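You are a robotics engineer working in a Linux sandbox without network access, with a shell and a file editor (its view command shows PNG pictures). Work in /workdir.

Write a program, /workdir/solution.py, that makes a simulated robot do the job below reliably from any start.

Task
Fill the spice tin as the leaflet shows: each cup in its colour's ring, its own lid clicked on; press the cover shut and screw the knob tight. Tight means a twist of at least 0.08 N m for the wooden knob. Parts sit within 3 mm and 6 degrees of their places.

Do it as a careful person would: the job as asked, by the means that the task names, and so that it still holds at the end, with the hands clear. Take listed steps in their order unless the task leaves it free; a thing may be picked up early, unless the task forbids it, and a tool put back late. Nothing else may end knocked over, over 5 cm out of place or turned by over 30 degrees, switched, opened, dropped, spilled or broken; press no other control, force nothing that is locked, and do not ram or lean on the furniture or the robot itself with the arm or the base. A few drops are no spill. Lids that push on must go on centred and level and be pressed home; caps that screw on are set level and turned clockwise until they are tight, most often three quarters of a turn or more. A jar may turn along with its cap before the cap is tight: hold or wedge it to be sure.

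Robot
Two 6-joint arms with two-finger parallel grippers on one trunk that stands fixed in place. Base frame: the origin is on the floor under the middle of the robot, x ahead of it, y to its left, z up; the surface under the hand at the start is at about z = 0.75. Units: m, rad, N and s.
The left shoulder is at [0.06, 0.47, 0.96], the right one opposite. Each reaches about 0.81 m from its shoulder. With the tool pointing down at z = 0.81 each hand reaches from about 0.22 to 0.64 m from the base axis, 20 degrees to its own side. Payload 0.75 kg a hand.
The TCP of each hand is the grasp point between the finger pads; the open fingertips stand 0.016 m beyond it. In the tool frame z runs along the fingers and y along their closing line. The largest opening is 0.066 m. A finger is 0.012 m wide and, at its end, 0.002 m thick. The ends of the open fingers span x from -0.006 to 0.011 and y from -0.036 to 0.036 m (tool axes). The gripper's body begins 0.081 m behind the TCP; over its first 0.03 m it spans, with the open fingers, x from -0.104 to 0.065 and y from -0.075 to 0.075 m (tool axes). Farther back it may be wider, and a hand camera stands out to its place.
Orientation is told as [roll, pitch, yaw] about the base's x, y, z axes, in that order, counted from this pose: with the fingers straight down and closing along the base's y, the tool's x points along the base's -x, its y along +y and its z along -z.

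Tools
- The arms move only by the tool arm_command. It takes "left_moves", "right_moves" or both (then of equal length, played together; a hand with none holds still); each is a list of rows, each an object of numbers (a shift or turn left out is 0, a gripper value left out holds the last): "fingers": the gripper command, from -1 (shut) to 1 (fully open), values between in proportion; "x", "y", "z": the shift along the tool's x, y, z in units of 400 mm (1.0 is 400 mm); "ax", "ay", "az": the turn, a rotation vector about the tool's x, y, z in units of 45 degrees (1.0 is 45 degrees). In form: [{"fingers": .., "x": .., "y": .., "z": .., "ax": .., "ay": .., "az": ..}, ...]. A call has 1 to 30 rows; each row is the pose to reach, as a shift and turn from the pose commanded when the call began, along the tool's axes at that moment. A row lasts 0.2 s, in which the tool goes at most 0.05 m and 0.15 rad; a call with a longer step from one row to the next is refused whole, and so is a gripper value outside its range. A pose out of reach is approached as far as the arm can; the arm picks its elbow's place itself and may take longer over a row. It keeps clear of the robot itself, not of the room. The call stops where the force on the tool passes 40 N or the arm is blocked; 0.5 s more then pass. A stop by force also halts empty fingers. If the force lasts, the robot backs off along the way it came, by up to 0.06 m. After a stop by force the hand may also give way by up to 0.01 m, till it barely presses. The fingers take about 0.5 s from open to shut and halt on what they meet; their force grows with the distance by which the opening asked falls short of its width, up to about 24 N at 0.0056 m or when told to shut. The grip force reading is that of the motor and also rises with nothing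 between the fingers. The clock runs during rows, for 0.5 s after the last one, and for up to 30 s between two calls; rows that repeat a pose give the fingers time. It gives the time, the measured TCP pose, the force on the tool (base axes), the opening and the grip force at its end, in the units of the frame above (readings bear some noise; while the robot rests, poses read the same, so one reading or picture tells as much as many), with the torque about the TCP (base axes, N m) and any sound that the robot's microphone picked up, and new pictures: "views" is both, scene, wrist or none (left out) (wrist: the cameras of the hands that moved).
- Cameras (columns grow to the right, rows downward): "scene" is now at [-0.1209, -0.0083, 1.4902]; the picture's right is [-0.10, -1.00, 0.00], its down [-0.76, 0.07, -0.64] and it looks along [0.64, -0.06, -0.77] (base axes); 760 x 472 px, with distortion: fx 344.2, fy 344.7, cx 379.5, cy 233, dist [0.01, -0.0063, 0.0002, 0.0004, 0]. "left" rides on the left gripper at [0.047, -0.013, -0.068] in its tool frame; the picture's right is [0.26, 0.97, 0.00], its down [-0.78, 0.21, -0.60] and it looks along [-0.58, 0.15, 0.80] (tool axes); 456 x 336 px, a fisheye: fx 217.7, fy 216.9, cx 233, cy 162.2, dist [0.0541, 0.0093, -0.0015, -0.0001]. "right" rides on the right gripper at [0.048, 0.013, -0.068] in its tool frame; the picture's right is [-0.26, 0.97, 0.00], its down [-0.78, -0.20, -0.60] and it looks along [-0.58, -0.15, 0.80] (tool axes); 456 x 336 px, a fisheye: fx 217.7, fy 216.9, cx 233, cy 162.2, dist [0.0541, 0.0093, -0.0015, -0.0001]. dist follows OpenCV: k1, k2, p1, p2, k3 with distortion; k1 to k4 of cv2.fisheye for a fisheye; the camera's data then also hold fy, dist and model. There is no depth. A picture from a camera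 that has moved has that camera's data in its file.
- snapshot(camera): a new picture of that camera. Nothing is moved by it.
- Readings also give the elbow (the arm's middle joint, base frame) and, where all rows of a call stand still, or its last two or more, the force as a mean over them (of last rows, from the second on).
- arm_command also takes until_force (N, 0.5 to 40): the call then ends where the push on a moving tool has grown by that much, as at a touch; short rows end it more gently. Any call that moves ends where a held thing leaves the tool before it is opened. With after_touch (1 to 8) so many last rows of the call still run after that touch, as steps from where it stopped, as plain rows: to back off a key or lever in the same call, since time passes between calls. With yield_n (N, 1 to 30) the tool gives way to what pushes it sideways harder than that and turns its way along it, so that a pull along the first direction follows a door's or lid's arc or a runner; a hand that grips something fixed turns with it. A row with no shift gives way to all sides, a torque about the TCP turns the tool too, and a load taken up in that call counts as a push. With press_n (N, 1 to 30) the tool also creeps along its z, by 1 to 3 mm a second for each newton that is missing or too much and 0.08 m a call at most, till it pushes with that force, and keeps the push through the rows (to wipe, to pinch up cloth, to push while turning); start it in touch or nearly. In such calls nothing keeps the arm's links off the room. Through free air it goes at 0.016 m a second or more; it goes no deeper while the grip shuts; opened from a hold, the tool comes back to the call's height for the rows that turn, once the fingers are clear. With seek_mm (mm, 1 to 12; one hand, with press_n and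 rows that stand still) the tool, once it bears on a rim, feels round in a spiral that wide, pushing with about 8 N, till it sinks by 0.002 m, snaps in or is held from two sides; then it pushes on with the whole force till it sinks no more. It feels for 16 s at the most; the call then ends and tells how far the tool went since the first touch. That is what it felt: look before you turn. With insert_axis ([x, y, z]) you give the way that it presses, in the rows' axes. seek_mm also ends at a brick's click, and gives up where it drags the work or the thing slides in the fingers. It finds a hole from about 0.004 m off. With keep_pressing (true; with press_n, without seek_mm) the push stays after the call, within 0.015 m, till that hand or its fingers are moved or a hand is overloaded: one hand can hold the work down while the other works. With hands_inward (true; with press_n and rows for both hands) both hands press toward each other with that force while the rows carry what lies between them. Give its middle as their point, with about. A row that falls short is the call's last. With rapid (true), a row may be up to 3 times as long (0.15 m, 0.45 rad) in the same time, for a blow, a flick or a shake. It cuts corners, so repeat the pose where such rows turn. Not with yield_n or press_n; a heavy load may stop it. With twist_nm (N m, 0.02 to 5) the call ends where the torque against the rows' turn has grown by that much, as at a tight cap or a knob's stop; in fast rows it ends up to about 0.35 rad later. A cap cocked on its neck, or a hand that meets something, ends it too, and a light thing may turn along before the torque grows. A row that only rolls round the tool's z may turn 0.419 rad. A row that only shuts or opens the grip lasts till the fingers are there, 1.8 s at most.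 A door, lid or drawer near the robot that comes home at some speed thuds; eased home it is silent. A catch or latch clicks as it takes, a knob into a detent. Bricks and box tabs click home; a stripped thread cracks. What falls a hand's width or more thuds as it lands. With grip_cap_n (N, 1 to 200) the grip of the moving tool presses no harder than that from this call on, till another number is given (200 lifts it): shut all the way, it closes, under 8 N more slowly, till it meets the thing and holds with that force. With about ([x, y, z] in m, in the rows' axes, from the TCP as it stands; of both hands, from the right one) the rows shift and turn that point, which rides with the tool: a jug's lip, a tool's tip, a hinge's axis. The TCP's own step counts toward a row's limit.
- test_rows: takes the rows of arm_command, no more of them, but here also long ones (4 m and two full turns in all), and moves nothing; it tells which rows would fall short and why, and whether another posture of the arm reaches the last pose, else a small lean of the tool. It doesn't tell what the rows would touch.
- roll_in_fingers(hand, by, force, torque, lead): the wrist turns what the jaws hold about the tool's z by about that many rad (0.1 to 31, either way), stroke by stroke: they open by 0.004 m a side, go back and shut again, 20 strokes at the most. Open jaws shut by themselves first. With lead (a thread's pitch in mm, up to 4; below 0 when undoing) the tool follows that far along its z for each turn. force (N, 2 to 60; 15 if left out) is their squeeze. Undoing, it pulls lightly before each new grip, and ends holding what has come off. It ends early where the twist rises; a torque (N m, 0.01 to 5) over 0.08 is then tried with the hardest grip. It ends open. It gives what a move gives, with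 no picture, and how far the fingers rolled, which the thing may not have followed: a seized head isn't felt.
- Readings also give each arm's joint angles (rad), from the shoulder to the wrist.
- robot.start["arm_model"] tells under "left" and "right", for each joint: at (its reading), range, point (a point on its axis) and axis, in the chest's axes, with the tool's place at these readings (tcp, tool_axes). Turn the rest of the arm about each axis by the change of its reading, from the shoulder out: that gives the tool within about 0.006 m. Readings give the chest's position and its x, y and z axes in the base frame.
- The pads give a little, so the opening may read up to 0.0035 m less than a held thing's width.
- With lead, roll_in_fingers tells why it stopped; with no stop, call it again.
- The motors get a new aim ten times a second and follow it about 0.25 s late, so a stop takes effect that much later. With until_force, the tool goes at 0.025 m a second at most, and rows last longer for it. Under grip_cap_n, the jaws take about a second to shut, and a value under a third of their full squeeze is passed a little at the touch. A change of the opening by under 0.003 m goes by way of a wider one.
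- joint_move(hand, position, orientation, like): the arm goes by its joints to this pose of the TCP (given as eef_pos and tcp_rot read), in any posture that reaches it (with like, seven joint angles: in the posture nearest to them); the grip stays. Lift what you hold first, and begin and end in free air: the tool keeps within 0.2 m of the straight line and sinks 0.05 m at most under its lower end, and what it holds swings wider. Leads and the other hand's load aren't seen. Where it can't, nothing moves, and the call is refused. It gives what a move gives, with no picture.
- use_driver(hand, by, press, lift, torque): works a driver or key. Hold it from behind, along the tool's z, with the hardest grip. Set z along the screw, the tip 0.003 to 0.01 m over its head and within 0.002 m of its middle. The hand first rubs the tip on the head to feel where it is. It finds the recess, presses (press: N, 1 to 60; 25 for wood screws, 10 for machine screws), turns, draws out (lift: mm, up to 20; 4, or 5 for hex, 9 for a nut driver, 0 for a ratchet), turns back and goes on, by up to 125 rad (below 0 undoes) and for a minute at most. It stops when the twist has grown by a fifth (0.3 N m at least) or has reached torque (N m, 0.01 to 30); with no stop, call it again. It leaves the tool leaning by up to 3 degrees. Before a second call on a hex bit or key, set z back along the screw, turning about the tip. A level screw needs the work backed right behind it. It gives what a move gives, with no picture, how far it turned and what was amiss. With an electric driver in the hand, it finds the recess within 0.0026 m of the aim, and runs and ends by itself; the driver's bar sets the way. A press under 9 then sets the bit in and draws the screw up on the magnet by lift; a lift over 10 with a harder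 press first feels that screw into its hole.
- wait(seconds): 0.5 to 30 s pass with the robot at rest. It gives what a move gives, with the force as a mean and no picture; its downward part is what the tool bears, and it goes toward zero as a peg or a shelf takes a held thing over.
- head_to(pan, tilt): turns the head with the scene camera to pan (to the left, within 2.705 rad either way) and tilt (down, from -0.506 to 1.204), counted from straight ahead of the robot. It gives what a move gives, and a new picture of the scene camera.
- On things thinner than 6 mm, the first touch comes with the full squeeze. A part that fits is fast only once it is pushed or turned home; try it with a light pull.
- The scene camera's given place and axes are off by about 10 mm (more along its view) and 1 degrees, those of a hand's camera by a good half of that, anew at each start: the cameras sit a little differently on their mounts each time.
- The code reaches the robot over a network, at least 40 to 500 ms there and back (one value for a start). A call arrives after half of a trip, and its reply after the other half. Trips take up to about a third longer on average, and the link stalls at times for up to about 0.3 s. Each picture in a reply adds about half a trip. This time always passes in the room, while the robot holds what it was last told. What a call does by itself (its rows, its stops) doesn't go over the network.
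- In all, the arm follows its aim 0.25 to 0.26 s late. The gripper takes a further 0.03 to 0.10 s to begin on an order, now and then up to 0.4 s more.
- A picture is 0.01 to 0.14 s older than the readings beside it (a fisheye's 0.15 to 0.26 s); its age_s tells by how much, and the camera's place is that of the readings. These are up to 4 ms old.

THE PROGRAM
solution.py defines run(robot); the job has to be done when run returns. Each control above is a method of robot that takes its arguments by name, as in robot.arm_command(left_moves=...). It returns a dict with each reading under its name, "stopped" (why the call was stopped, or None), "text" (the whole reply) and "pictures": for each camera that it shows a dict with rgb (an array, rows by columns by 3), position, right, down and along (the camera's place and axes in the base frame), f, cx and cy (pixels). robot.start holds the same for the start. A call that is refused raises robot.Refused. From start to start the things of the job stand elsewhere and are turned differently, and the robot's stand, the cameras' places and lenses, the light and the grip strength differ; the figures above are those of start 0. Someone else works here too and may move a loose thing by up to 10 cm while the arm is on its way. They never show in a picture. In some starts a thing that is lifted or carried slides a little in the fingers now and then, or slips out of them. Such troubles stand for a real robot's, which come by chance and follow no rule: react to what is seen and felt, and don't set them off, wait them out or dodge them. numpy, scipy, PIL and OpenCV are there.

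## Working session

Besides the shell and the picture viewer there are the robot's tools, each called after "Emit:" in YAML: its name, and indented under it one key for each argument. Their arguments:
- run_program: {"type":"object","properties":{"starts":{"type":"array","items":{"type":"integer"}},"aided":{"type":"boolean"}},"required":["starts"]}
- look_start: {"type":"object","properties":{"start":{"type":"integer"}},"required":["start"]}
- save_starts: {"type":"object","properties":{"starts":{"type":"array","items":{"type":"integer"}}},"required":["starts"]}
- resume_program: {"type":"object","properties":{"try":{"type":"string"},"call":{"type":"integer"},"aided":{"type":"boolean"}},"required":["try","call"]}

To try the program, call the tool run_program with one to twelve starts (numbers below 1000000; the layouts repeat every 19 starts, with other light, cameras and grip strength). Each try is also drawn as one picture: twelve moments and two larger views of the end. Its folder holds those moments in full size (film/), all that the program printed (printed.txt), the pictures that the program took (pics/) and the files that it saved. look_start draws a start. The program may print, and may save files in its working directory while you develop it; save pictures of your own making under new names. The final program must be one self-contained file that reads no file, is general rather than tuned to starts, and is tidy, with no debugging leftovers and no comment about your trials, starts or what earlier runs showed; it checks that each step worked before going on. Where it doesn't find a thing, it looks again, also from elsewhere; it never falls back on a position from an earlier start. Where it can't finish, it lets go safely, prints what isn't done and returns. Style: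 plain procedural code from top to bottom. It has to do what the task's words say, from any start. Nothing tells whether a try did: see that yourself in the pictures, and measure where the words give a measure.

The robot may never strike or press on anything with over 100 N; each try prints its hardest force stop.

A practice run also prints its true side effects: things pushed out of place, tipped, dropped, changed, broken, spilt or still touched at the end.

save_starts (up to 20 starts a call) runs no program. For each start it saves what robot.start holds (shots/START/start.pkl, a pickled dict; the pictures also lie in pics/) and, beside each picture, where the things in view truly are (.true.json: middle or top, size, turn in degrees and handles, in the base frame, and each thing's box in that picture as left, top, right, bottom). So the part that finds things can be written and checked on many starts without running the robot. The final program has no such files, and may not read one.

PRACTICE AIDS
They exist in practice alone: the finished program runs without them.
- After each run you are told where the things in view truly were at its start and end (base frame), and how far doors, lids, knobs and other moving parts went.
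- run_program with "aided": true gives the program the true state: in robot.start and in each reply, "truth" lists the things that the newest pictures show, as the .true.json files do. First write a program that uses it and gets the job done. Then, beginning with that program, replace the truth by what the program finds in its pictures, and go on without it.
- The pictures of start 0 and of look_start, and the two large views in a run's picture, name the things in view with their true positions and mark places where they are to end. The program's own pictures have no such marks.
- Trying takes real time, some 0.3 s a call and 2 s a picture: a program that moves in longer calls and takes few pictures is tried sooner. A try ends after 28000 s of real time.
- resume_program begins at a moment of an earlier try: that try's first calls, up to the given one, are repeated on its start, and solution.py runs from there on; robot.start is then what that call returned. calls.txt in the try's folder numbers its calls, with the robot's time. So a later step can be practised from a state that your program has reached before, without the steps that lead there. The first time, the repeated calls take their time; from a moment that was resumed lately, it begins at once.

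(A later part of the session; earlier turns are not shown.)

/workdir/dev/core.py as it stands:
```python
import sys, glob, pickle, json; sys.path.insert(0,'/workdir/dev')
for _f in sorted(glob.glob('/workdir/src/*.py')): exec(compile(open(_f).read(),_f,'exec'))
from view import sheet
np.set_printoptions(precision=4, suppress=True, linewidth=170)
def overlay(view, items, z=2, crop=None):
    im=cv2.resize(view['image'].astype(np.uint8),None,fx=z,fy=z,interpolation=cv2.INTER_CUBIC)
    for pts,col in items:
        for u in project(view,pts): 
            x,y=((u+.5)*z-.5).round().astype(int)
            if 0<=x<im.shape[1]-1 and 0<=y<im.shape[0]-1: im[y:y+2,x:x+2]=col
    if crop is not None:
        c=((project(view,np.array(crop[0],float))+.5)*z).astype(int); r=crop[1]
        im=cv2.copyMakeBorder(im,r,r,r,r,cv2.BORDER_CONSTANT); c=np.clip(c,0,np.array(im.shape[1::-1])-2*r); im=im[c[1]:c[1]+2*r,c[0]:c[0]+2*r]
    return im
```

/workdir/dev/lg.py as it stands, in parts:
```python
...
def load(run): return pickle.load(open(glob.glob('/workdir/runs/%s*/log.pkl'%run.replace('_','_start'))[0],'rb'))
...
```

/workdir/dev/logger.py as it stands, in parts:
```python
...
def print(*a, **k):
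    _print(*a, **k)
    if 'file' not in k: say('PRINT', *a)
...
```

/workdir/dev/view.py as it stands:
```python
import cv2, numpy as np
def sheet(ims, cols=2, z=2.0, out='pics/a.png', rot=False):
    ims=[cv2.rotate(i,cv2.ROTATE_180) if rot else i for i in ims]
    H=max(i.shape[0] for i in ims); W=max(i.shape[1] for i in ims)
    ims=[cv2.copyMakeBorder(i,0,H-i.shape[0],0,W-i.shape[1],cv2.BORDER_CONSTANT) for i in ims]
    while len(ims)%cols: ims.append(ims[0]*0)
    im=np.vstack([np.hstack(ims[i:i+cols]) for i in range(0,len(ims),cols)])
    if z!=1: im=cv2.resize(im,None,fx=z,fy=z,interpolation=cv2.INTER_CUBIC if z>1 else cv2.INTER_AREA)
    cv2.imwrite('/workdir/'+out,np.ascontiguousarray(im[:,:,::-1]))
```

```bash
cd /workdir; cat dev/lg.py; cat dev/osh.py; python dev/osh.py 032_100 501 507 511 518 538 582; python - <<'E'
import sys; sys.path.insert(0,'dev')
import pickle, numpy as np
L=pickle.load(open('runs/032_start100/log.pkl','rb'))
last={}
for i,e in enumerate(L):
    for t in e[2].get('truth',[]) or []:
        if ('green' in t['name'] or 'red' in t['name'] or 'tin' in t['name'] or 'plate' in t['name']) and 440<i<700:
            s=(tuple(t.get('centre',[])),t.get('tilt'))
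            if last.get(t['name'])!=s: print(i,t['name'],{k:v for k,v in t.items() if k not in('name','box','size')}); last[t['name']]=s
E
```

```text
exec(open('/workdir/dev/core.py').read())
def load(run): return pickle.load(open(glob.glob('/workdir/runs/%s*/log.pkl'%run.replace('_','_start'))[0],'rb'))
def at(L,n):
    """restore the state before call n (a snapshot) and give its view"""
    import copy
    state.update(unsure=set(),failed=[],setbacks=0,on_stud=False); state.update(copy.deepcopy(L[n][3])); state['reading']=[e[2] for e in L[:n] if 'left_eef_pos' in e[2]][-1]
    h=L[n][1]['camera']
    if h=='scene': p=L[n][2]['pictures'][h]; return make_view(p,given_frame(p))
    q=read_joints(h); v=make_view(L[n][2]['pictures'][h],camera_pose(h,q),h,q,state['reading'][h+'_finger_gap']); v['white']=state['white'].get(h); return v
def gam(v,g=.6): return dict(v,image=255*(v['image']/255)**g)
def mm(x): return (np.asarray(x)*1000).round(1)
import sys,glob,cv2; sys.path.insert(0,'/workdir/dev')
from view import sheet
ims=[]
for a in sys.argv[1:]:
    if '_' in a: d=glob.glob('/workdir/runs/%s'%a.replace('_','_start'))[0]
    else: ims.append(cv2.imread('%s/o%04d.jpg'%(d,int(a)))[:,:,::-1])
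sheet(ims,2 if len(ims)<5 else 3,0.7 if len(ims)<5 else 0.5)
441 green spice cup {'centre': [0.445, -0.117, 0.783], 'yaw': 42.0, 'tilt': 0, 'foot_top_z': [0.762, 0.804]}
441 red spice cup {'centre': [0.446, 0.011, 0.783], 'yaw': 82.0, 'tilt': 0, 'foot_top_z': [0.762, 0.804]}
441 green cup lid {'centre': [0.33, -0.28, 0.764], 'yaw': -90.0, 'tilt': 0, 'foot_top_z': [0.758, 0.77]}
441 red cup lid {'centre': [0.33, -0.36, 0.764], 'yaw': -90.0, 'tilt': 0, 'foot_top_z': [0.758, 0.77]}
473 red cup lid {'centre': [0.331, -0.358, 0.764], 'yaw': -90.0, 'tilt': 0, 'foot_top_z': [0.758, 0.77]}
474 red cup lid {'centre': [0.329, -0.359, 0.842], 'yaw': -90.0, 'tilt': 1, 'foot_top_z': [0.836, 0.848]}
476 red cup lid {'centre': [0.454, -0.033, 0.852], 'yaw': 61.0, 'tilt': 0, 'foot_top_z': [0.845, 0.858]}
477 red cup lid {'centre': [0.448, 0.006, 0.844], 'yaw': 91.0, 'tilt': 1, 'foot_top_z': [0.837, 0.85]}
478 red cup lid {'centre': [0.448, 0.006, 0.843], 'yaw': 91.0, 'tilt': 1, 'foot_top_z': [0.837, 0.85]}
479 red cup lid {'centre': [0.447, 0.012, 0.82], 'yaw': 91.0, 'tilt': 1, 'foot_top_z': [0.814, 0.826]}
481 red cup lid {'centre': [0.445, 0.011, 0.816], 'yaw': 91.0, 'tilt': 0, 'foot_top_z': [0.81, 0.823]}
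484 red cup lid {'centre': [0.446, 0.011, 0.807], 'yaw': 91.0, 'tilt': 0, 'foot_top_z': [0.801, 0.813]}
485 red spice cup {'centre': [0.445, 0.011, 0.783], 'yaw': 82.0, 'tilt': 0, 'foot_top_z': [0.762, 0.804]}
485 red cup lid {'centre': [0.445, 0.011, 0.804], 'yaw': 91.0, 'tilt': 0, 'foot_top_z': [0.798, 0.81]}
486 red spice cup {'centre': [0.446, 0.011, 0.783], 'yaw': 82.0, 'tilt': 0, 'foot_top_z': [0.762, 0.804]}
486 red cup lid {'centre': [0.446, 0.011, 0.804], 'yaw': 91.0, 'tilt': 0, 'foot_top_z': [0.798, 0.81]}
496 green cup lid {'centre': [0.329, -0.28, 0.842], 'yaw': -90.0, 'tilt': 0, 'foot_top_z': [0.835, 0.848]}
498 green cup lid {'centre': [0.447, -0.121, 0.846], 'yaw': -51.0, 'tilt': 0, 'foot_top_z': [0.84, 0.853]}
500 green cup lid {'centre': [0.446, -0.118, 0.821], 'yaw': -51.0, 'tilt': 0, 'foot_top_z': [0.814, 0.827]}
501 green cup lid {'centre': [0.446, -0.118, 0.82], 'yaw': -51.0, 'tilt': 0, 'foot_top_z': [0.814, 0.827]}
502 green cup lid {'centre': [0.446, -0.118, 0.815], 'yaw': -51.0, 'tilt': 0, 'foot_top_z': [0.809, 0.822]}
503 green cup lid {'centre': [0.444, -0.118, 0.815], 'yaw': -51.0, 'tilt': 0, 'foot_top_z': [0.809, 0.821]}
504 green cup lid {'centre': [0.444, -0.119, 0.81], 'yaw': -51.0, 'tilt': 1, 'foot_top_z': [0.803, 0.816]}
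505 green spice cup {'centre': [0.445, -0.117, 0.783], 'yaw': 42.0, 'tilt': 1, 'foot_top_z': [0.762, 0.805]}
505 green cup lid {'centre': [0.444, -0.119, 0.809], 'yaw': -51.0, 'tilt': 1, 'foot_top_z': [0.803, 0.816]}
506 green spice cup {'centre': [0.446, -0.117, 0.784], 'yaw': 42.0, 'tilt': 3, 'foot_top_z': [0.761, 0.807]}
506 green cup lid {'centre': [0.446, -0.117, 0.809], 'yaw': -51.0, 'tilt': 2, 'foot_top_z': [0.802, 0.816]}
507 green spice cup {'centre': [0.445, -0.118, 0.783], 'yaw': 42.0, 'tilt': 1, 'foot_top_z': [0.762, 0.805]}
507 green cup lid {'centre': [0.445, -0.118, 0.805], 'yaw': -51.0, 'tilt': 1, 'foot_top_z': [0.798, 0.811]}
508 green spice cup {'centre': [0.442, -0.12, 0.801], 'yaw': 42.0, 'tilt': 0, 'foot_top_z': [0.78, 0.823]}
508 red spice cup {'centre': [0.445, 0.01, 0.783], 'yaw': 81.0, 'tilt': 0, 'foot_top_z': [0.762, 0.804]}
508 green cup lid {'centre': [0.442, -0.121, 0.823], 'yaw': -51.0, 'tilt': 0, 'foot_top_z': [0.816, 0.829]}
508 red cup lid {'centre': [0.445, 0.01, 0.804], 'yaw': 91.0, 'tilt': 0, 'foot_top_z': [0.798, 0.81]}
510 green spice cup {'centre': [0.442, -0.122, 0.799], 'yaw': 42.0, 'tilt': 0, 'foot_top_z': [0.778, 0.82]}
510 green cup lid {'centre': [0.442, -0.122, 0.82], 'yaw': -51.0, 'tilt': 0, 'foot_top_z': [0.814, 0.827]}
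512 green spice cup {'centre': [0.445, -0.119, 0.798], 'yaw': 42.0, 'tilt': 1, 'foot_top_z': [0.777, 0.82]}
512 green cup lid {'centre': [0.445, -0.119, 0.82], 'yaw': -51.0, 'tilt': 1, 'foot_top_z': [0.813, 0.826]}
513 green cup lid {'centre': [0.445, -0.119, 0.819], 'yaw': -51.0, 'tilt': 1, 'foot_top_z': [0.812, 0.825]}
514 green spice cup {'centre': [0.444, -0.119, 0.796], 'yaw': 42.0, 'tilt': 1, 'foot_top_z': [0.774, 0.817]}
514 green cup lid {'centre': [0.443, -0.119, 0.817], 'yaw': -51.0, 'tilt': 1, 'foot_top_z': [0.811, 0.823]}
515 green spice cup {'centre': [0.443, -0.119, 0.796], 'yaw': 42.0, 'tilt': 1, 'foot_top_z': [0.774, 0.817]}
515 green cup lid {'centre': [0.443, -0.12, 0.817], 'yaw': -51.0, 'tilt': 1, 'foot_top_z': [0.81, 0.824]}
516 green spice cup {'centre': [0.444, -0.119, 0.789], 'yaw': 42.0, 'tilt': 2, 'foot_top_z': [0.767, 0.811]}
516 green cup lid {'centre': [0.443, -0.12, 0.81], 'yaw': -51.0, 'tilt': 2, 'foot_top_z': [0.803, 0.817]}
517 green spice cup {'centre': [0.443, -0.12, 0.783], 'yaw': 42.0, 'tilt': 1, 'foot_top_z': [0.762, 0.805]}
517 red spice cup {'centre': [0.445, 0.009, 0.783], 'yaw': 81.0, 'tilt': 0, 'foot_top_z': [0.762, 0.804]}
517 green cup lid {'centre': [0.443, -0.12, 0.805], 'yaw': -51.0, 'tilt': 1, 'foot_top_z': [0.798, 0.812]}
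517 red cup lid {'centre': [0.445, 0.009, 0.804], 'yaw': 91.0, 'tilt': 0, 'foot_top_z': [0.798, 0.81]}
519 green spice cup {'centre': [0.442, -0.12, 0.783], 'yaw': 42.0, 'tilt': 1, 'foot_top_z': [0.762, 0.805]}
519 red spice cup {'centre': [0.445, 0.008, 0.783], 'yaw': 81.0, 'tilt': 0, 'foot_top_z': [0.762, 0.804]}
519 green cup lid {'centre': [0.442, -0.121, 0.805], 'yaw': -51.0, 'tilt': 1, 'foot_top_z': [0.798, 0.811]}
519 red cup lid {'centre': [0.445, 0.008, 0.804], 'yaw': 90.0, 'tilt': 0, 'foot_top_z': [0.798, 0.81]}
520 green spice cup {'centre': [0.442, -0.12, 0.783], 'yaw': 42.0, 'tilt': 0, 'foot_top_z': [0.762, 0.804]}
520 green cup lid {'centre': [0.442, -0.12, 0.804], 'yaw': -51.0, 'tilt': 0, 'foot_top_z': [0.798, 0.81]}
524 green spice cup {'centre': [0.443, -0.12, 0.783], 'yaw': 42.0, 'tilt': 1, 'foot_top_z': [0.762, 0.804]}
524 green cup lid {'centre': [0.443, -0.12, 0.804], 'yaw': -51.0, 'tilt': 1, 'foot_top_z': [0.798, 0.811]}
525 green spice cup {'centre': [0.443, -0.12, 0.783], 'yaw': 42.0, 'tilt': 0, 'foot_top_z': [0.762, 0.804]}
525 green cup lid {'centre': [0.443, -0.12, 0.804], 'yaw': -51.0, 'tilt': 0, 'foot_top_z': [0.798, 0.81]}
527 green spice cup {'centre': [0.442, -0.12, 0.783], 'yaw': 43.0, 'tilt': 0, 'foot_top_z': [0.762, 0.804]}
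527 green cup lid {'centre': [0.442, -0.12, 0.804], 'yaw': -50.0, 'tilt': 0, 'foot_top_z': [0.798, 0.81]}
570 green spice cup {'centre': [0.444, -0.119, 0.783], 'yaw': 45.0, 'tilt': 0, 'foot_top_z': [0.762, 0.804]}
570 green cup lid {'centre': [0.444, -0.119, 0.804], 'yaw': -48.0, 'tilt': 1, 'foot_top_z': [0.798, 0.811]}
571 green spice cup {'centre': [0.443, -0.12, 0.824], 'yaw': 45.0, 'tilt': 1, 'foot_top_z': [0.803, 0.845]}
571 green cup lid {'centre': [0.443, -0.121, 0.845], 'yaw': -48.0, 'tilt': 1, 'foot_top_z': [0.839, 0.852]}
572 green cup lid {'centre': [0.443, -0.12, 0.845], 'yaw': -48.0, 'tilt': 1, 'foot_top_z': [0.839, 0.852]}
573 green spice cup {'centre': [0.448, -0.118, 0.825], 'yaw': 45.0, 'tilt': 1, 'foot_top_z': [0.803, 0.847]}
573 green cup lid {'centre': [0.448, -0.119, 0.846], 'yaw': -48.0, 'tilt': 1, 'foot_top_z': [0.839, 0.853]}
574 green spice cup {'centre': [0.448, -0.118, 0.824], 'yaw': 45.0, 'tilt': 1, 'foot_top_z': [0.802, 0.846]}
574 green cup lid {'centre': [0.448, -0.119, 0.845], 'yaw': -48.0, 'tilt': 1, 'foot_top_z': [0.838, 0.852]}
575 green spice cup {'centre': [0.445, -0.119, 0.797], 'yaw': 44.0, 'tilt': 2, 'foot_top_z': [0.775, 0.819]}
575 green cup lid {'centre': [0.445, -0.12, 0.818], 'yaw': -49.0, 'tilt': 2, 'foot_top_z': [0.811, 0.825]}
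576 green cup lid {'centre': [0.445, -0.12, 0.818], 'yaw': -49.0, 'tilt': 1, 'foot_top_z': [0.811, 0.825]}
577 green spice cup {'centre': [0.443, -0.12, 0.797], 'yaw': 44.0, 'tilt': 1, 'foot_top_z': [0.775, 0.818]}
577 green cup lid {'centre': [0.443, -0.121, 0.818], 'yaw': -49.0, 'tilt': 1, 'foot_top_z': [0.811, 0.824]}
579 green spice cup {'centre': [0.443, -0.12, 0.793], 'yaw': 45.0, 'tilt': 1, 'foot_top_z': [0.771, 0.815]}
579 green cup lid {'centre': [0.443, -0.121, 0.814], 'yaw': -49.0, 'tilt': 1, 'foot_top_z': [0.807, 0.821]}
580 green spice cup {'centre': [0.443, -0.12, 0.786], 'yaw': 44.0, 'tilt': 1, 'foot_top_z': [0.764, 0.808]}
580 green cup lid {'centre': [0.443, -0.121, 0.807], 'yaw': -49.0, 'tilt': 1, 'foot_top_z': [0.8, 0.814]}
581 green spice cup {'centre': [0.443, -0.12, 0.783], 'yaw': 44.0, 'tilt': 0, 'foot_top_z': [0.762, 0.804]}
581 green cup lid {'centre': [0.443, -0.12, 0.804], 'yaw': -49.0, 'tilt': 1, 'foot_top_z': [0.798, 0.811]}
582 green cup lid {'centre': [0.443, -0.12, 0.804], 'yaw': -49.0, 'tilt': 0, 'foot_top_z': [0.798, 0.81]}
588 green cup lid {'centre': [0.443, -0.119, 0.804], 'yaw': -49.0, 'tilt': 0, 'foot_top_z': [0.798, 0.81]}
589 green spice cup {'centre': [0.443, -0.119, 0.783], 'yaw': 44.0, 'tilt': 0, 'foot_top_z': [0.762, 0.804]}
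591 green spice cup {'centre': [0.443, -0.12, 0.783], 'yaw': 44.0, 'tilt': 0, 'foot_top_z': [0.762, 0.804]}
591 green cup lid {'centre': [0.443, -0.12, 0.804], 'yaw': -49.0, 'tilt': 0, 'foot_top_z': [0.798, 0.81]}
609 green spice cup {'centre': [0.444, -0.12, 0.783], 'yaw': 44.0, 'tilt': 0, 'foot_top_z': [0.762, 0.804]}
609 green cup lid {'centre': [0.444, -0.121, 0.804], 'yaw': -50.0, 'tilt': 0, 'foot_top_z': [0.798, 0.811]}
610 green spice cup {'centre': [0.443, -0.121, 0.823], 'yaw': 44.0, 'tilt': 1, 'foot_top_z': [0.802, 0.845]}
610 green cup lid {'centre': [0.443, -0.122, 0.845], 'yaw': -50.0, 'tilt': 1, 'foot_top_z': [0.838, 0.851]}
611 green spice cup {'centre': [0.443, -0.121, 0.824], 'yaw': 44.0, 'tilt': 1, 'foot_top_z': [0.802, 0.845]}
611 green cup lid {'centre': [0.443, -0.121, 0.845], 'yaw': -50.0, 'tilt': 1, 'foot_top_z': [0.838, 0.851]}
612 green spice cup {'centre': [0.444, -0.12, 0.826], 'yaw': 44.0, 'tilt': 1, 'foot_top_z': [0.804, 0.848]}
612 green cup lid {'centre': [0.444, -0.12, 0.847], 'yaw': -50.0, 'tilt': 1, 'foot_top_z': [0.84, 0.854]}
613 green cup lid {'centre': [0.444, -0.121, 0.847], 'yaw': -50.0, 'tilt': 1, 'foot_top_z': [0.84, 0.854]}
614 green spice cup {'centre': [0.443, -0.121, 0.797], 'yaw': 43.0, 'tilt': 1, 'foot_top_z': [0.775, 0.818]}
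614 green cup lid {'centre': [0.443, -0.121, 0.818], 'yaw': -50.0, 'tilt': 1, 'foot_top_z': [0.811, 0.824]}
616 green spice cup {'centre': [0.443, -0.121, 0.794], 'yaw': 43.0, 'tilt': 1, 'foot_top_z': [0.772, 0.815]}
616 green cup lid {'centre': [0.443, -0.121, 0.815], 'yaw': -50.0, 'tilt': 1, 'foot_top_z': [0.808, 0.821]}
617 green spice cup {'centre': [0.443, -0.121, 0.788], 'yaw': 43.0, 'tilt': 1, 'foot_top_z': [0.766, 0.81]}
617 green cup lid {'centre': [0.443, -0.121, 0.809], 'yaw': -50.0, 'tilt': 1, 'foot_top_z': [0.802, 0.816]}
618 green spice cup {'centre': [0.443, -0.121, 0.784], 'yaw': 44.0, 'tilt': 1, 'foot_top_z': [0.763, 0.806]}
618 green cup lid {'centre': [0.443, -0.121, 0.805], 'yaw': -50.0, 'tilt': 1, 'foot_top_z': [0.799, 0.812]}
619 green spice cup {'centre': [0.443, -0.121, 0.783], 'yaw': 44.0, 'tilt': 1, 'foot_top_z': [0.762, 0.805]}
619 red spice cup {'centre': [0.445, 0.007, 0.783], 'yaw': 81.0, 'tilt': 0, 'foot_top_z': [0.762, 0.804]}
619 green cup lid {'centre': [0.443, -0.121, 0.804], 'yaw': -50.0, 'tilt': 1, 'foot_top_z': [0.798, 0.811]}
619 red cup lid {'centre': [0.445, 0.007, 0.804], 'yaw': 91.0, 'tilt': 0, 'foot_top_z': [0.798, 0.81]}
622 green spice cup {'centre': [0.443, -0.12, 0.783], 'yaw': 44.0, 'tilt': 0, 'foot_top_z': [0.762, 0.804]}
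622 green cup lid {'centre': [0.443, -0.12, 0.804], 'yaw': -49.0, 'tilt': 0, 'foot_top_z': [0.798, 0.81]}
629 green spice cup {'centre': [0.443, -0.121, 0.783], 'yaw': 44.0, 'tilt': 0, 'foot_top_z': [0.762, 0.804]}
629 green cup lid {'centre': [0.443, -0.121, 0.804], 'yaw': -50.0, 'tilt': 0, 'foot_top_z': [0.798, 0.81]}
646 green spice cup {'centre': [0.443, -0.12, 0.783], 'yaw': 43.0, 'tilt': 0, 'foot_top_z': [0.762, 0.804]}
646 green cup lid {'centre': [0.443, -0.12, 0.804], 'yaw': -50.0, 'tilt': 0, 'foot_top_z': [0.798, 0.81]}
647 green spice cup {'centre': [0.443, -0.121, 0.825], 'yaw': 43.0, 'tilt': 2, 'foot_top_z': [0.803, 0.847]}
647 green cup lid {'centre': [0.443, -0.121, 0.846], 'yaw': -50.0, 'tilt': 2, 'foot_top_z': [0.839, 0.853]}
649 green spice cup {'centre': [0.445, -0.12, 0.824], 'yaw': 43.0, 'tilt': 2, 'foot_top_z': [0.802, 0.846]}
649 green cup lid {'centre': [0.445, -0.12, 0.846], 'yaw': -50.0, 'tilt': 2, 'foot_top_z': [0.838, 0.853]}
650 green spice cup {'centre': [0.445, -0.12, 0.823], 'yaw': 43.0, 'tilt': 2, 'foot_top_z': [0.801, 0.845]}
650 green cup lid {'centre': [0.445, -0.121, 0.844], 'yaw': -50.0, 'tilt': 2, 'foot_top_z': [0.837, 0.851]}
651 green spice cup {'centre': [0.443, -0.119, 0.798], 'yaw': 43.0, 'tilt': 2, 'foot_top_z': [0.775, 0.82]}
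651 green cup lid {'centre': [0.443, -0.12, 0.819], 'yaw': -50.0, 'tilt': 2, 'foot_top_z': [0.811, 0.826]}
652 green spice cup {'centre': [0.443, -0.12, 0.797], 'yaw': 43.0, 'tilt': 2, 'foot_top_z': [0.775, 0.819]}
652 green cup lid {'centre': [0.443, -0.12, 0.818], 'yaw': -50.0, 'tilt': 2, 'foot_top_z': [0.811, 0.826]}
653 green spice cup {'centre': [0.443, -0.12, 0.795], 'yaw': 43.0, 'tilt': 2, 'foot_top_z': [0.773, 0.817]}
653 green cup lid {'centre': [0.443, -0.121, 0.816], 'yaw': -50.0, 'tilt': 2, 'foot_top_z': [0.809, 0.823]}
654 green spice cup {'centre': [0.443, -0.121, 0.793], 'yaw': 43.0, 'tilt': 2, 'foot_top_z': [0.771, 0.815]}
654 green cup lid {'centre': [0.443, -0.121, 0.814], 'yaw': -50.0, 'tilt': 2, 'foot_top_z': [0.807, 0.822]}
655 green spice cup {'centre': [0.443, -0.12, 0.785], 'yaw': 43.0, 'tilt': 2, 'foot_top_z': [0.763, 0.807]}
655 green cup lid {'centre': [0.443, -0.121, 0.807], 'yaw': -50.0, 'tilt': 2, 'foot_top_z': [0.799, 0.814]}
656 green spice cup {'centre': [0.443, -0.12, 0.783], 'yaw': 43.0, 'tilt': 1, 'foot_top_z': [0.762, 0.804]}
656 green cup lid {'centre': [0.442, -0.121, 0.804], 'yaw': -50.0, 'tilt': 1, 'foot_top_z': [0.798, 0.811]}
657 green spice cup {'centre': [0.443, -0.12, 0.783], 'yaw': 43.0, 'tilt': 0, 'foot_top_z': [0.762, 0.804]}
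657 green cup lid {'centre': [0.442, -0.121, 0.804], 'yaw': -50.0, 'tilt': 0, 'foot_top_z': [0.798, 0.81]}
658 green cup lid {'centre': [0.443, -0.12, 0.804], 'yaw': -50.0, 'tilt': 0, 'foot_top_z': [0.798, 0.81]}
659 green spice cup {'centre': [0.444, -0.119, 0.783], 'yaw': 43.0, 'tilt': 0, 'foot_top_z': [0.762, 0.804]}
659 green cup lid {'centre': [0.444, -0.119, 0.804], 'yaw': -50.0, 'tilt': 0, 'foot_top_z': [0.798, 0.81]}
663 green spice cup {'centre': [0.443, -0.119, 0.783], 'yaw': 43.0, 'tilt': 0, 'foot_top_z': [0.762, 0.804]}
663 green cup lid {'centre': [0.443, -0.119, 0.804], 'yaw': -50.0, 'tilt': 0, 'foot_top_z': [0.798, 0.81]}
664 green spice cup {'centre': [0.443, -0.12, 0.783], 'yaw': 43.0, 'tilt': 0, 'foot_top_z': [0.762, 0.804]}
665 green cup lid {'centre': [0.443, -0.12, 0.804], 'yaw': -50.0, 'tilt': 0, 'foot_top_z': [0.798, 0.81]}
683 green spice cup {'centre': [0.443, -0.121, 0.823], 'yaw': 43.0, 'tilt': 0, 'foot_top_z': [0.802, 0.845]}
683 green cup lid {'centre': [0.443, -0.121, 0.845], 'yaw': -50.0, 'tilt': 0, 'foot_top_z': [0.839, 0.851]}
684 green spice cup {'centre': [0.443, -0.12, 0.824], 'yaw': 43.0, 'tilt': 0, 'foot_top_z': [0.803, 0.845]}
684 green cup lid {'centre': [0.443, -0.12, 0.845], 'yaw': -50.0, 'tilt': 0, 'foot_top_z': [0.839, 0.851]}
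685 green spice cup {'centre': [0.444, -0.121, 0.826], 'yaw': 43.0, 'tilt': 1, 'foot_top_z': [0.805, 0.848]}
685 green cup lid {'centre': [0.444, -0.121, 0.848], 'yaw': -50.0, 'tilt': 1, 'foot_top_z': [0.841, 0.854]}
686 green cup lid {'centre': [0.444, -0.121, 0.847], 'yaw': -50.0, 'tilt': 1, 'foot_top_z': [0.84, 0.853]}
687 green spice cup {'centre': [0.443, -0.121, 0.799], 'yaw': 43.0, 'tilt': 0, 'foot_top_z': [0.777, 0.82]}
687 green cup lid {'centre': [0.442, -0.121, 0.82], 'yaw': -50.0, 'tilt': 0, 'foot_top_z': [0.814, 0.826]}
688 green spice cup {'centre': [0.442, -0.121, 0.798], 'yaw': 43.0, 'tilt': 0, 'foot_top_z': [0.777, 0.819]}
689 green spice cup {'centre': [0.443, -0.121, 0.796], 'yaw': 43.0, 'tilt': 0, 'foot_top_z': [0.775, 0.817]}
689 green cup lid {'centre': [0.443, -0.121, 0.817], 'yaw': -50.0, 'tilt': 0, 'foot_top_z': [0.811, 0.823]}
690 green spice cup {'centre': [0.443, -0.121, 0.795], 'yaw': 43.0, 'tilt': 0, 'foot_top_z': [0.774, 0.816]}
690 green cup lid {'centre': [0.442, -0.121, 0.817], 'yaw': -50.0, 'tilt': 0, 'foot_top_z': [0.81, 0.823]}
691 green spice cup {'centre': [0.442, -0.121, 0.784], 'yaw': 43.0, 'tilt': 2, 'foot_top_z': [0.762, 0.806]}
691 green cup lid {'centre': [0.442, -0.122, 0.805], 'yaw': -50.0, 'tilt': 2, 'foot_top_z': [0.798, 0.812]}
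692 green spice cup {'centre': [0.442, -0.121, 0.783], 'yaw': 43.0, 'tilt': 1, 'foot_top_z': [0.762, 0.805]}
692 green cup lid {'centre': [0.442, -0.121, 0.804], 'yaw': -50.0, 'tilt': 1, 'foot_top_z': [0.798, 0.811]}
694 green spice cup {'centre': [0.442, -0.121, 0.783], 'yaw': 43.0, 'tilt': 0, 'foot_top_z': [0.762, 0.804]}
694 green cup lid {'centre': [0.442, -0.121, 0.804], 'yaw': -50.0, 'tilt': 0, 'foot_top_z': [0.798, 0.81]}
```

View /workdir/pics/a.png

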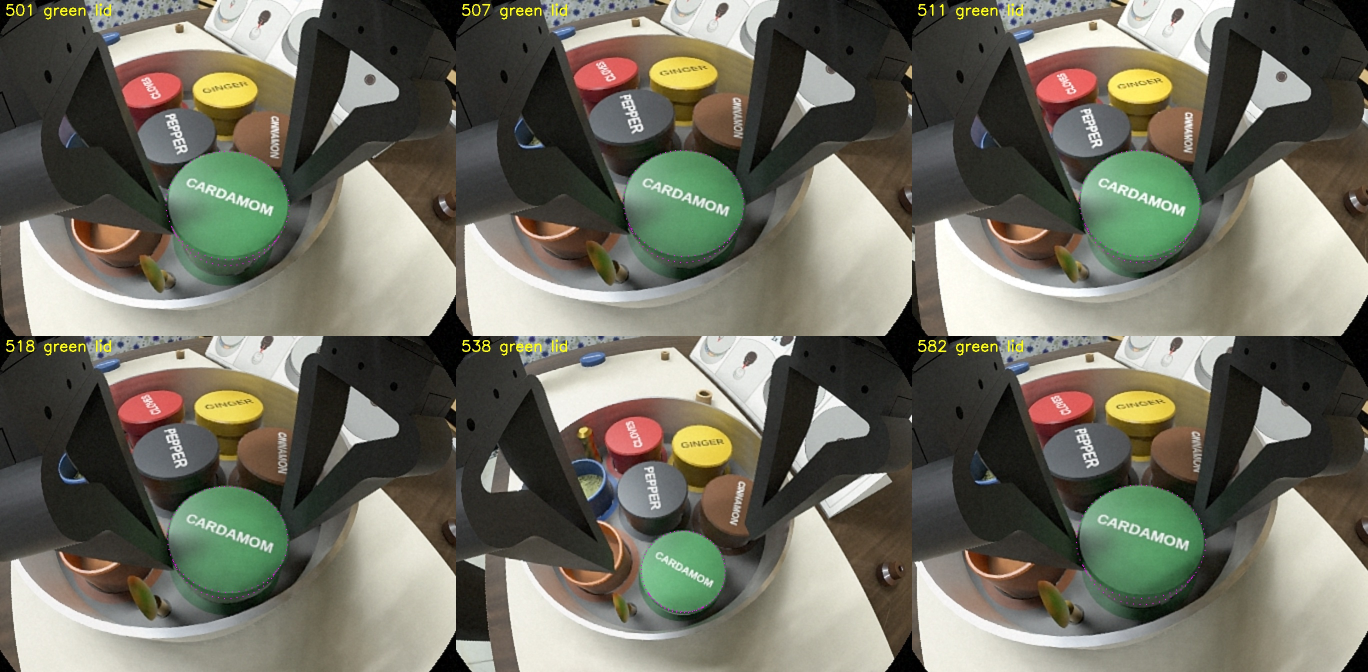

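```bash
cd /workdir; python - <<'E'
import pickle, numpy as np, glob
L=pickle.load(open('runs/032_start100/log.pkl','rb'))
for i in range(503,511):
    e=L[i]; print(i,e[0],e[2].get('clock'),e[2].get('heard'),[k for k in e[2] if not k.startswith(('left','right'))], e[2]['text'][:150].replace('\n',' | '))
E
sed -n 500,512p runs/032_start100/calls.txt | cut -c1-200
python - <<'E'
import pickle, glob, collections
c=collections.Counter()
for f in sorted(glob.glob('/workdir/runs/032*/log.pkl')):
    L=pickle.load(open(f,'rb'))
    for e in L:
        if e[2].get('heard'): c[e[0],str(e[2]['heard'])]+=1
    del L
print(c)
E
```

```text
503 arm_command 1000.6 None ['stopped', 'text', 'clock', 'chest position', 'chest axes', 'head pan, tilt', 'truth', 'pictures'] clock: 1000.6 | left_eef_pos: [0.3114, 0.469, 1.0006] | left_tcp_rot: [-0.037, 0.047, 0.066] | left_contact_force: [0.0, -1.1, 0.7] | left_wrist_torque: [0.04
504 arm_command 1002.3 None ['stopped', 'text', 'clock', 'chest position', 'chest axes', 'head pan, tilt', 'truth', 'pictures'] clock: 1002.3 | left_eef_pos: [0.3114, 0.469, 1.0006] | left_tcp_rot: [-0.037, 0.047, 0.066] | left_contact_force: [0.0, 0.1, 0.0] | left_wrist_torque: [0.0, 
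505 arm_command 1006.6 None ['stopped', 'text', 'clock', 'chest position', 'chest axes', 'head pan, tilt', 'truth', 'pictures'] clock: 1006.6 | left_eef_pos: [0.3114, 0.469, 1.0006] | left_tcp_rot: [-0.037, 0.047, 0.066] | left_contact_force: [1.4, -0.5, -0.6] | left_wrist_torque: [-0.
506 arm_command 1008.1 None ['stopped', 'text', 'clock', 'chest position', 'chest axes', 'head pan, tilt', 'truth', 'pictures'] clock: 1008.1 | left_eef_pos: [0.3114, 0.469, 1.0006] | left_tcp_rot: [-0.037, 0.047, 0.066] | left_contact_force: [0.0, 0.0, -0.2] | left_wrist_torque: [-0.0
507 snapshot None None ['stopped', 'text', 'taken', 'truth', 'pictures'] taken
508 arm_command 1010.7 None ['stopped', 'text', 'clock', 'chest position', 'chest axes', 'head pan, tilt', 'truth', 'pictures'] clock: 1010.7 | left_eef_pos: [0.3114, 0.469, 1.0006] | left_tcp_rot: [-0.037, 0.047, 0.066] | left_contact_force: [0.1, 0.0, 0.3] | left_wrist_torque: [-0.01
509 snapshot None None ['stopped', 'text', 'taken', 'truth', 'pictures'] taken
510 arm_command 1012.7 None ['stopped', 'text', 'clock', 'chest position', 'chest axes', 'head pan, tilt', 'truth', 'pictures'] clock: 1012.7 | left_eef_pos: [0.3114, 0.469, 1.0006] | left_tcp_rot: [-0.037, 0.047, 0.066] | left_contact_force: [-0.3, 0.5, -1.1] | left_wrist_torque: [-0.
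500 997.3 s arm_command
501 997.7 s snapshot
502 999.3 s arm_command
503 1000.6 s arm_command
504 1002.3 s arm_command
505 1006.6 s arm_command
506 1008.1 s arm_command
507 1008.5 s snapshot
508 1010.7 s arm_command
509 1011.1 s snapshot
510 1012.7 s arm_command
511 1013.1 s snapshot
512 1014.7 s arm_command
Counter({('arm_command', 'snap'): 88, ('arm_command', 'pop'): 4})
```

```bash
cd /workdir; python - <<'E'
import pickle, numpy as np, glob
for r in (97,99,108,110):
    L=pickle.load(open('runs/032_start%d/log.pkl'%r,'rb'))
    if r==97: print(sorted({t['name'] for e in L for t in e[2].get('truth',[]) or []}))
    last={}
    print('==',r)
    for i,e in enumerate(L):
        if e[2].get('heard') and i>len(L)-140: print(i,'HEARD',e[2]['heard'])
        for t in e[2].get('truth',[]) or []:
            if ('cover' in t['name'] or 'knob' in t['name']):
                s=(t['centre'][2],t.get('tilt'),tuple(t['foot_top_z']))
                if last.get(t['name'])!=s and 0.82<t['centre'][2]<0.862: print(i,t['name'],t['centre'],t['yaw'],t['tilt'],t['foot_top_z'])
                last[t['name']]=s
    del L
E
```

```text
['black cup lid', 'black spice cup', 'blue cup lid', 'blue spice cup', 'brass pestle', 'brass spice spoon', 'brown cup lid', 'brown spice cup', 'green cup lid', 'green spice cup', 'orange cup lid', 'orange spice cup', 'red cup lid', 'red spice cup', 'yellow cup lid', 'yellow spice cup']
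== 97
590 HEARD snap
615 HEARD snap
== 99
462 HEARD snap
== 108
489 HEARD snap
537 HEARD pop
545 HEARD snap
== 110
603 HEARD snap
```

```bash
cd /workdir; ls runs/032_start97 | grep -v '^o0'; cat runs/032_start97/printed.txt | tail -5; for r in 97 99 105 113 107 108 109 110 111 112; do echo "== $r"; grep -n "knob height\|TIGHT\|PRESSED steel\|lowered steel\|SEATED steel\|heard" runs/032_start$r/say.txt | tail -14 | cut -d: -f2- | sed 's/  */ /g; s/F \[.*T \[/T [/' | cut -c1-110; done
```

```text
calls.txt
film
film.png
log.pkl
pics
printed.txt
say.txt
solution.py
red cup: the fingers did not get hold of it
The tin is filled, shut and screwed tight.
== 97
[590 991] ! arm_command heard: snap
[613 1020] lowered steel-cover [4.6, -0.6] snapped False tool [ 444.1 -169.6 848.8] T [-0.11, -0.21, -0.1] gap
[615 1021] ! arm_command heard: snap
[617 1024] SEATED steel-cover 0.77 121 seat [-0.6 -0.9 0.2] tilt [2.6 5.4] snapped True
[649 1091] knob height 5.4 counted 5.5 tool [ 445.4 -169.6 897.6] T [0.03, 0.0, -0.12] gap 44.3
[658 1112] knob height 4.6 counted 4.7 tool [ 445.8 -166.1 877.7] T [0.09, -0.03, -0.16] gap 44.3
[667 1136] knob height 3.8 counted 3.9 tool [ 445. -166.1 877.2] T [0.05, -0.06, -0.1] gap 44.3
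[675 1157] knob height 3.0 counted 3.1 tool [ 445.6 -165.3 879. ] T [0.02, 0.13, -0.08] gap 44.3
[686 1183] knob height 2.3 counted 2.3 tool [ 444.6 -164.5 874.2] T [0.05, 0.05, -0.13] gap 43.6
[700 1209] TIGHT? False tool [ 443.5 -167.3 871.6] T [-0.11, 0.22, 0.17] gap 28.3
[704 1215] knob height 1.5 counted 1.6 tool [ 445.9 -161.2 877.8] T [0.07, -0.08, -0.15] gap 44.3
[714 1241] knob height 0.7 counted 0.8 tool [ 442.7 -164.7 869.8] T [0.04, -0.06, -0.13] gap 44.5
[719 1258] TIGHT? True tool [ 443.3 -164.8 870.1] T [-0.04, -0.04, 0.52] gap 28.3
[723 1261] knob height 0.5 counted 0 tool [ 443.2 -165.7 896.5] T [0.01, -0.05, -0.08] gap 44.3
== 99
[411 670] ! arm_command heard: snap
[436 709] ! arm_command heard: snap
[460 737] lowered steel-cover [2.9, -0.7] snapped False tool [402.6 -5.5 850.4] T [-0.24, 0.01, -0.08] gap 27.
[462 738] ! arm_command heard: snap
[464 742] SEATED steel-cover 0.78 121 seat [-0.5 1.1 -0.2] tilt [3.2 9.8] snapped True
[510 836] knob height 5.4 counted 5.5 tool [402.3 -9.2 902.2] T [-0.03, 0.06, -0.07] gap 44.3
[520 857] knob height 4.7 counted 4.7 tool [400. -11.4 877.7] T [-0.04, -0.07, -0.08] gap 44.3
[529 880] knob height 3.9 counted 3.9 tool [401.5 -9.6 876.1] T [0.03, 0.0, -0.07] gap 44.3
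[539 899] knob height 3.0 counted 3.2 tool [404.5 -8.5 879.3] T [0.04, 0.05, -0.07] gap 44.3
[551 921] knob height 2.3 counted 2.4 tool [401.6 -13. 873.4] T [-0.06, -0.08, -0.1] gap 44.3
[561 945] knob height 1.4 counted 1.6 tool [404.4 -10.5 881.2] T [0.04, -0.01, -0.06] gap 44.3
[573 970] knob height 0.7 counted 0.8 tool [403.5 -12.4 876. ] T [-0.08, 0.02, -0.08] gap 44.3
[583 990] TIGHT? True tool [402.2 -11. 872.9] T [-0.09, 0.04, 0.5] gap 28.4
[587 994] knob height 0.4 counted 0 tool [401.9 -12.4 897.9] T [0.09, 0.01, 0.02] gap 43.6
== 105
[575 935] ! arm_command heard: snap
[595 959] ! arm_command heard: snap
[615 985] lowered steel-cover [4.5, -0.0] snapped False tool [ 451.4 -158.4 848.3] T [-0.25, 0.08, -0.06] gap 
[617 986] ! arm_command heard: snap
[619 989] SEATED steel-cover 0.81 122 seat [-0.9 0.4 -0. ] tilt [-1.1 3.5] snapped True
[649 1059] knob height 5.0 counted 5.5 tool [ 449.9 -159.5 898.3] T [0.05, 0.01, -0.1] gap 44.4
[658 1081] knob height 4.3 counted 4.7 tool [ 451.4 -159.4 877.5] T [0.01, -0.09, -0.11] gap 44.4
[666 1098] knob height 3.4 counted 3.9 tool [ 451.8 -159.9 876.9] T [0.0, -0.08, -0.11] gap 44.4
[676 1123] knob height 2.7 counted 3.1 tool [ 449.6 -160.2 874. ] T [-0.08, 0.03, -0.11] gap 44.4
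[685 1142] knob height 2.0 counted 2.3 tool [ 450.7 -161.1 873.4] T [-0.04, 0.08, -0.09] gap 44.4
[695 1161] knob height 1.1 counted 1.6 tool [ 450.7 -161.3 872.6] T [0.02, -0.05, -0.02] gap 44.4
[704 1185] knob height 0.4 counted 0.8 tool [ 451.5 -160.5 872.3] T [-0.06, 0.12, -0.08] gap 44.4
[709 1196] TIGHT? True tool [ 450.4 -161.7 870.2] T [0.07, 0.01, 0.28] gap 28.2
[713 1200] knob height 0.3 counted 0 tool [ 449.4 -163.3 896.1] T [0.07, -0.1, -0.09] gap 44.4
== 113
[574 999] ! arm_command heard: snap
[596 1029] ! arm_command heard: snap
[619 1057] lowered steel-cover [4.4, -0.3] snapped False tool [ 397.8 -158.5 846. ] T [-0.05, 0.24, -0.05] gap
[621 1058] ! arm_command heard: snap
[623 1060] SEATED steel-cover 0.78 122 seat [-0.3 0.7 0.1] tilt [3. 8.9] snapped True
[655 1124] knob height 4.6 counted 5.5 tool [ 398.3 -157.9 897.1] T [-0.04, -0.06, -0.06] gap 44.4
[667 1148] knob height 4.2 counted 4.7 tool [ 397.3 -160.4 875.4] T [-0.08, 0.04, -0.09] gap 43.7
[675 1166] knob height 3.2 counted 3.9 tool [ 396.1 -160.7 874.2] T [0.02, -0.08, -0.05] gap 44.4
[684 1188] knob height 2.5 counted 3.1 tool [ 397.2 -161.8 872.8] T [0.1, -0.02, -0.08] gap 44.4
[692 1209] knob height 1.8 counted 2.3 tool [ 396. -163.4 872.9] T [0.07, -0.1, -0.09] gap 44.4
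[700 1228] knob height 1.0 counted 1.6 tool [ 395.8 -163.2 871.7] T [0.1, -0.05, -0.11] gap 44.4
[708 1245] knob height 0.3 counted 0.8 tool [ 395.7 -163.7 872.2] T [0.05, -0.13, -0.08] gap 43.4
[712 1259] TIGHT? True tool [ 395.5 -164.2 870.9] T [0.04, 0.06, 0.37] gap 28.3
[716 1262] knob height 0.0 counted 0 tool [ 395. -165.1 897.8] T [0.05, -0.11, -0.1] gap 44.4
== 107
[563 992] ! arm_command heard: snap
[565 995] SEATED steel-cover 0.84 127 seat [0.2 0.9 0.1] tilt [-1.5 7.6] snapped True
[597 1069] knob height 5.4 counted 5.5 tool [ 349.7 -107.7 894.9] T [-0.05, 0.03, -0.07] gap 44.5
[603 1076] ! arm_command heard: pop
[612 1103] ! arm_command heard: snap
[614 1108] PRESSED steel-cover True
[615 1108] knob height 4.4 counted 4.7 tool [ 346.6 -110.3 893.7] T [0.01, -0.04, -0.07] gap 65.9
[625 1130] knob height 3.8 counted 4.0 tool [ 349. -111.4 876.6] T [0.03, -0.05, -0.07] gap 43.5
[637 1158] knob height 3.0 counted 3.2 tool [ 348.2 -111.5 876.3] T [-0.07, 0.02, -0.04] gap 44.3
[647 1183] knob height 2.2 counted 2.4 tool [ 349. -110.7 873.8] T [-0.03, 0.1, -0.08] gap 43.5
[655 1202] knob height 1.5 counted 1.6 tool [ 350.5 -110.3 875.2] T [-0.05, 0.09, -0.1] gap 44.5
[664 1223] knob height 0.8 counted 0.9 tool [ 347.7 -112.9 871.6] T [-0.09, 0.04, -0.04] gap 43.5
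[671 1243] TIGHT? True tool [ 348.5 -114.5 868.8] T [-0.14, 0.2, 0.47] gap 28.3
[675 1247] knob height 0.3 counted 0 tool [ 347.7 -116.2 896.2] T [0.08, -0.05, -0.08] gap 44.5
== 108
[489 822] ! arm_command heard: snap
[491 824] SEATED steel-cover 0.75 110 seat [-1. 2.3 -0.5] tilt [-0.6 9.1] snapped True
[522 894] knob height 4.3 counted 5.5 tool [404.6 -9.5 902.4] T [-0.02, 0.07, -0.07] gap 43.7
[533 916] knob height 3.9 counted 4.7 tool [405.6 -12. 880.3] T [-0.07, 0.07, -0.08] gap 43.5
[537 921] ! arm_command heard: pop
[545 941] ! arm_command heard: snap
[547 946] PRESSED steel-cover True
[548 946] knob height 2.9 counted 3.9 tool [401. -16.5 895.3] T [0.15, -0.02, 0.05] gap 66.0
[560 973] knob height 2.2 counted 3.1 tool [406.3 -17.4 877.8] T [0.1, -0.04, -0.08] gap 44.5
[572 1001] knob height 1.4 counted 2.4 tool [407.3 -18.9 877.4] T [0.01, -0.06, -0.07] gap 44.5
[584 1027] knob height 0.9 counted 1.6 tool [405.9 -22.2 874.8] T [-0.06, 0.05, -0.1] gap 43.7
[592 1046] knob height 0.0 counted 0.8 tool [406.5 -21.3 873.3] T [-0.03, 0.1, -0.06] gap 44.5
[600 1069] TIGHT? True tool [405.6 -24.9 868.4] T [0.25, -0.05, 0.31] gap 28.5
[604 1072] knob height 0.0 counted 0 tool [403.8 -25.7 892.9] T [0.08, -0.05, -0.08] gap 44.5
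== 109
[449 920] ! arm_command heard: snap
[474 964] lowered steel-cover [7.7, 4.0, -0.3] snapped False tool [351.5 -8.1 848.2] T [0.15, -0.03, 0.06] gap
[482 976] ! arm_command heard: snap
[484 981] PRESSED steel-cover True
[485 981] SEATED steel-cover 0.77 121 seat [-0.2 0.9 -1.2] tilt [3.8 9.9] snapped True
[516 1060] knob height 5.5 counted 5.5 tool [350.1 -12.1 895.8] T [-0.11, 0.04, -0.11] gap 44.3
[528 1090] knob height 4.7 counted 4.7 tool [350.4 -12.5 877.6] T [-0.08, 0.1, -0.11] gap 44.3
[539 1122] knob height 3.9 counted 3.9 tool [347.9 -14.1 876.7] T [0.02, 0.03, -0.11] gap 43.7
[550 1150] knob height 3.2 counted 3.2 tool [349.2 -13.2 874.1] T [0.08, -0.01, -0.1] gap 44.3
[558 1175] knob height 2.3 counted 2.4 tool [350.6 -12.4 877.5] T [0.12, -0.04, -0.08] gap 44.3
[570 1203] knob height 1.6 counted 1.6 tool [349.4 -14.6 875.9] T [0.08, 0.07, -0.09] gap 44.3
[581 1231] knob height 0.8 counted 0.8 tool [352.3 -14.8 874.7] T [-0.12, 0.02, -0.11] gap 44.3
[588 1253] TIGHT? True tool [349.4 -15.5 870.6] T [0.08, -0.1, 0.49] gap 28.3
[592 1258] knob height 0.4 counted 0 tool [348.7 -16.8 896.5] T [0.05, -0.08, -0.07] gap 44.3
== 110
[574 1011] ! arm_command heard: snap
[596 1043] lowered steel-cover [2.4, -0.5] snapped False tool [ 499. -113.4 847.6] T [-0.3, 0.17, -0.06] gap 2
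[603 1052] ! arm_command heard: snap
[605 1056] PRESSED steel-cover True
[606 1056] SEATED steel-cover 0.82 134 seat [ 0.2 -1. -0.9] tilt [ 3.9 -3.8] snapped True
[656 1162] knob height 4.7 counted 5.5 tool [ 500.2 -113.9 902.1] T [-0.09, 0.03, -0.06] gap 43.9
[665 1186] knob height 4.2 counted 4.7 tool [ 501.5 -110.1 881.9] T [0.11, -0.07, -0.11] gap 44.5
[676 1211] knob height 3.5 counted 3.9 tool [ 500.7 -111. 879.4] T [-0.05, 0.08, -0.09] gap 44.3
[687 1236] knob height 2.8 counted 3.2 tool [ 499.4 -110.5 874.2] T [0.01, 0.04, -0.08] gap 44.5
[699 1261] knob height 2.1 counted 2.4 tool [ 500.4 -109.1 872.5] T [-0.06, 0.06, -0.07] gap 44.3
[711 1288] knob height 1.1 counted 1.6 tool [ 501.6 -110.4 876.9] T [0.06, -0.06, -0.12] gap 44.3
[720 1307] knob height 0.5 counted 0.8 tool [ 498.7 -109.6 871.7] T [-0.07, 0.04, -0.08] gap 44.3
[730 1330] TIGHT? True tool [ 495.8 -100.4 874.4] T [-0.16, 0.08, 0.29] gap 23.5
[734 1334] knob height 0.2 counted 0 tool [ 495.8 -102.1 900.8] T [0.05, -0.08, -0.07] gap 44.5
== 111
[415 736] ! arm_command heard: snap
[432 761] lowered steel-cover [4.6, -1.0] snapped False tool [346. -3.3 848.4] T [-0.15, 0.0, 0.03] gap 27.1
[439 770] ! arm_command heard: snap
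[441 775] PRESSED steel-cover True
[442 775] SEATED steel-cover 0.70 111 seat [-1.7 1.1 -0.9] tilt [ 7.1 11.7] snapped True
[487 880] knob height 4.4 counted 5.5 tool [345.9 -4.8 898.2] T [-0.02, 0.09, -0.08] gap 43.9
[497 901] knob height 3.9 counted 4.7 tool [346.3 -10.4 877.8] T [0.01, -0.01, -0.05] gap 44.2
[509 925] knob height 3.1 counted 3.9 tool [345.3 -8.9 878.6] T [0.05, -0.06, -0.09] gap 44.6
[518 950] knob height 2.5 counted 3.2 tool [347.5 -11.4 873.7] T [0.02, -0.1, -0.03] gap 44.2
[526 969] knob height 1.5 counted 2.4 tool [349.2 -10. 876.3] T [-0.04, 0.11, -0.06] gap 44.6
[537 996] knob height 0.8 counted 1.6 tool [346.7 -11.7 875.9] T [0.1, 0.02, -0.06] gap 44.2
[548 1022] knob height 0.1 counted 0.8 tool [346.5 -12.6 876.3] T [-0.15, -0.01, -0.05] gap 44.6
[556 1041] TIGHT? True tool [346. -14.4 872.2] T [-0.03, 0.03, 0.57] gap 28.4
[560 1045] knob height 0.3 counted 0 tool [344.9 -15.7 899.1] T [0.12, -0.04, -0.01] gap 44.6
== 112
[573 980] ! arm_command heard: pop
[581 1004] ! arm_command heard: snap
[583 1009] PRESSED steel-cover True
[584 1009] knob height 4.6 counted 4.7 tool [451.9 44.8 885. ] T [-0.01, 0.1, -0.01] gap 65.9
[596 1036] knob height 3.8 counted 3.9 tool [454. 40.3 880.2] T [0.0, 0.1, -0.09] gap 44.2
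[600 1040] ! arm_command heard: pop
[609 1061] ! arm_command heard: snap
[611 1066] PRESSED steel-cover True
[612 1066] knob height 3.1 counted 3.1 tool [452.6 44.4 885.6] T [0.03, 0.09, -0.04] gap 65.9
[623 1093] knob height 2.2 counted 2.4 tool [455.8 39.6 878.4] T [0.03, 0.04, -0.07] gap 44.2
[634 1121] knob height 1.5 counted 1.6 tool [453.1 40.9 876.3] T [-0.02, -0.09, -0.06] gap 44.5
[646 1144] knob height 0.7 counted 0.8 tool [453.2 40.6 872.8] T [0.02, -0.02, -0.1] gap 44.2
[656 1167] TIGHT? True tool [462.7 44. 870.7] T [0.06, 0.0, 0.32] gap 25.5
[660 1172] knob height 0.2 counted 0 tool [461.5 45.5 892.3] T [0.0, -0.12, -0.05] gap 44.5
```

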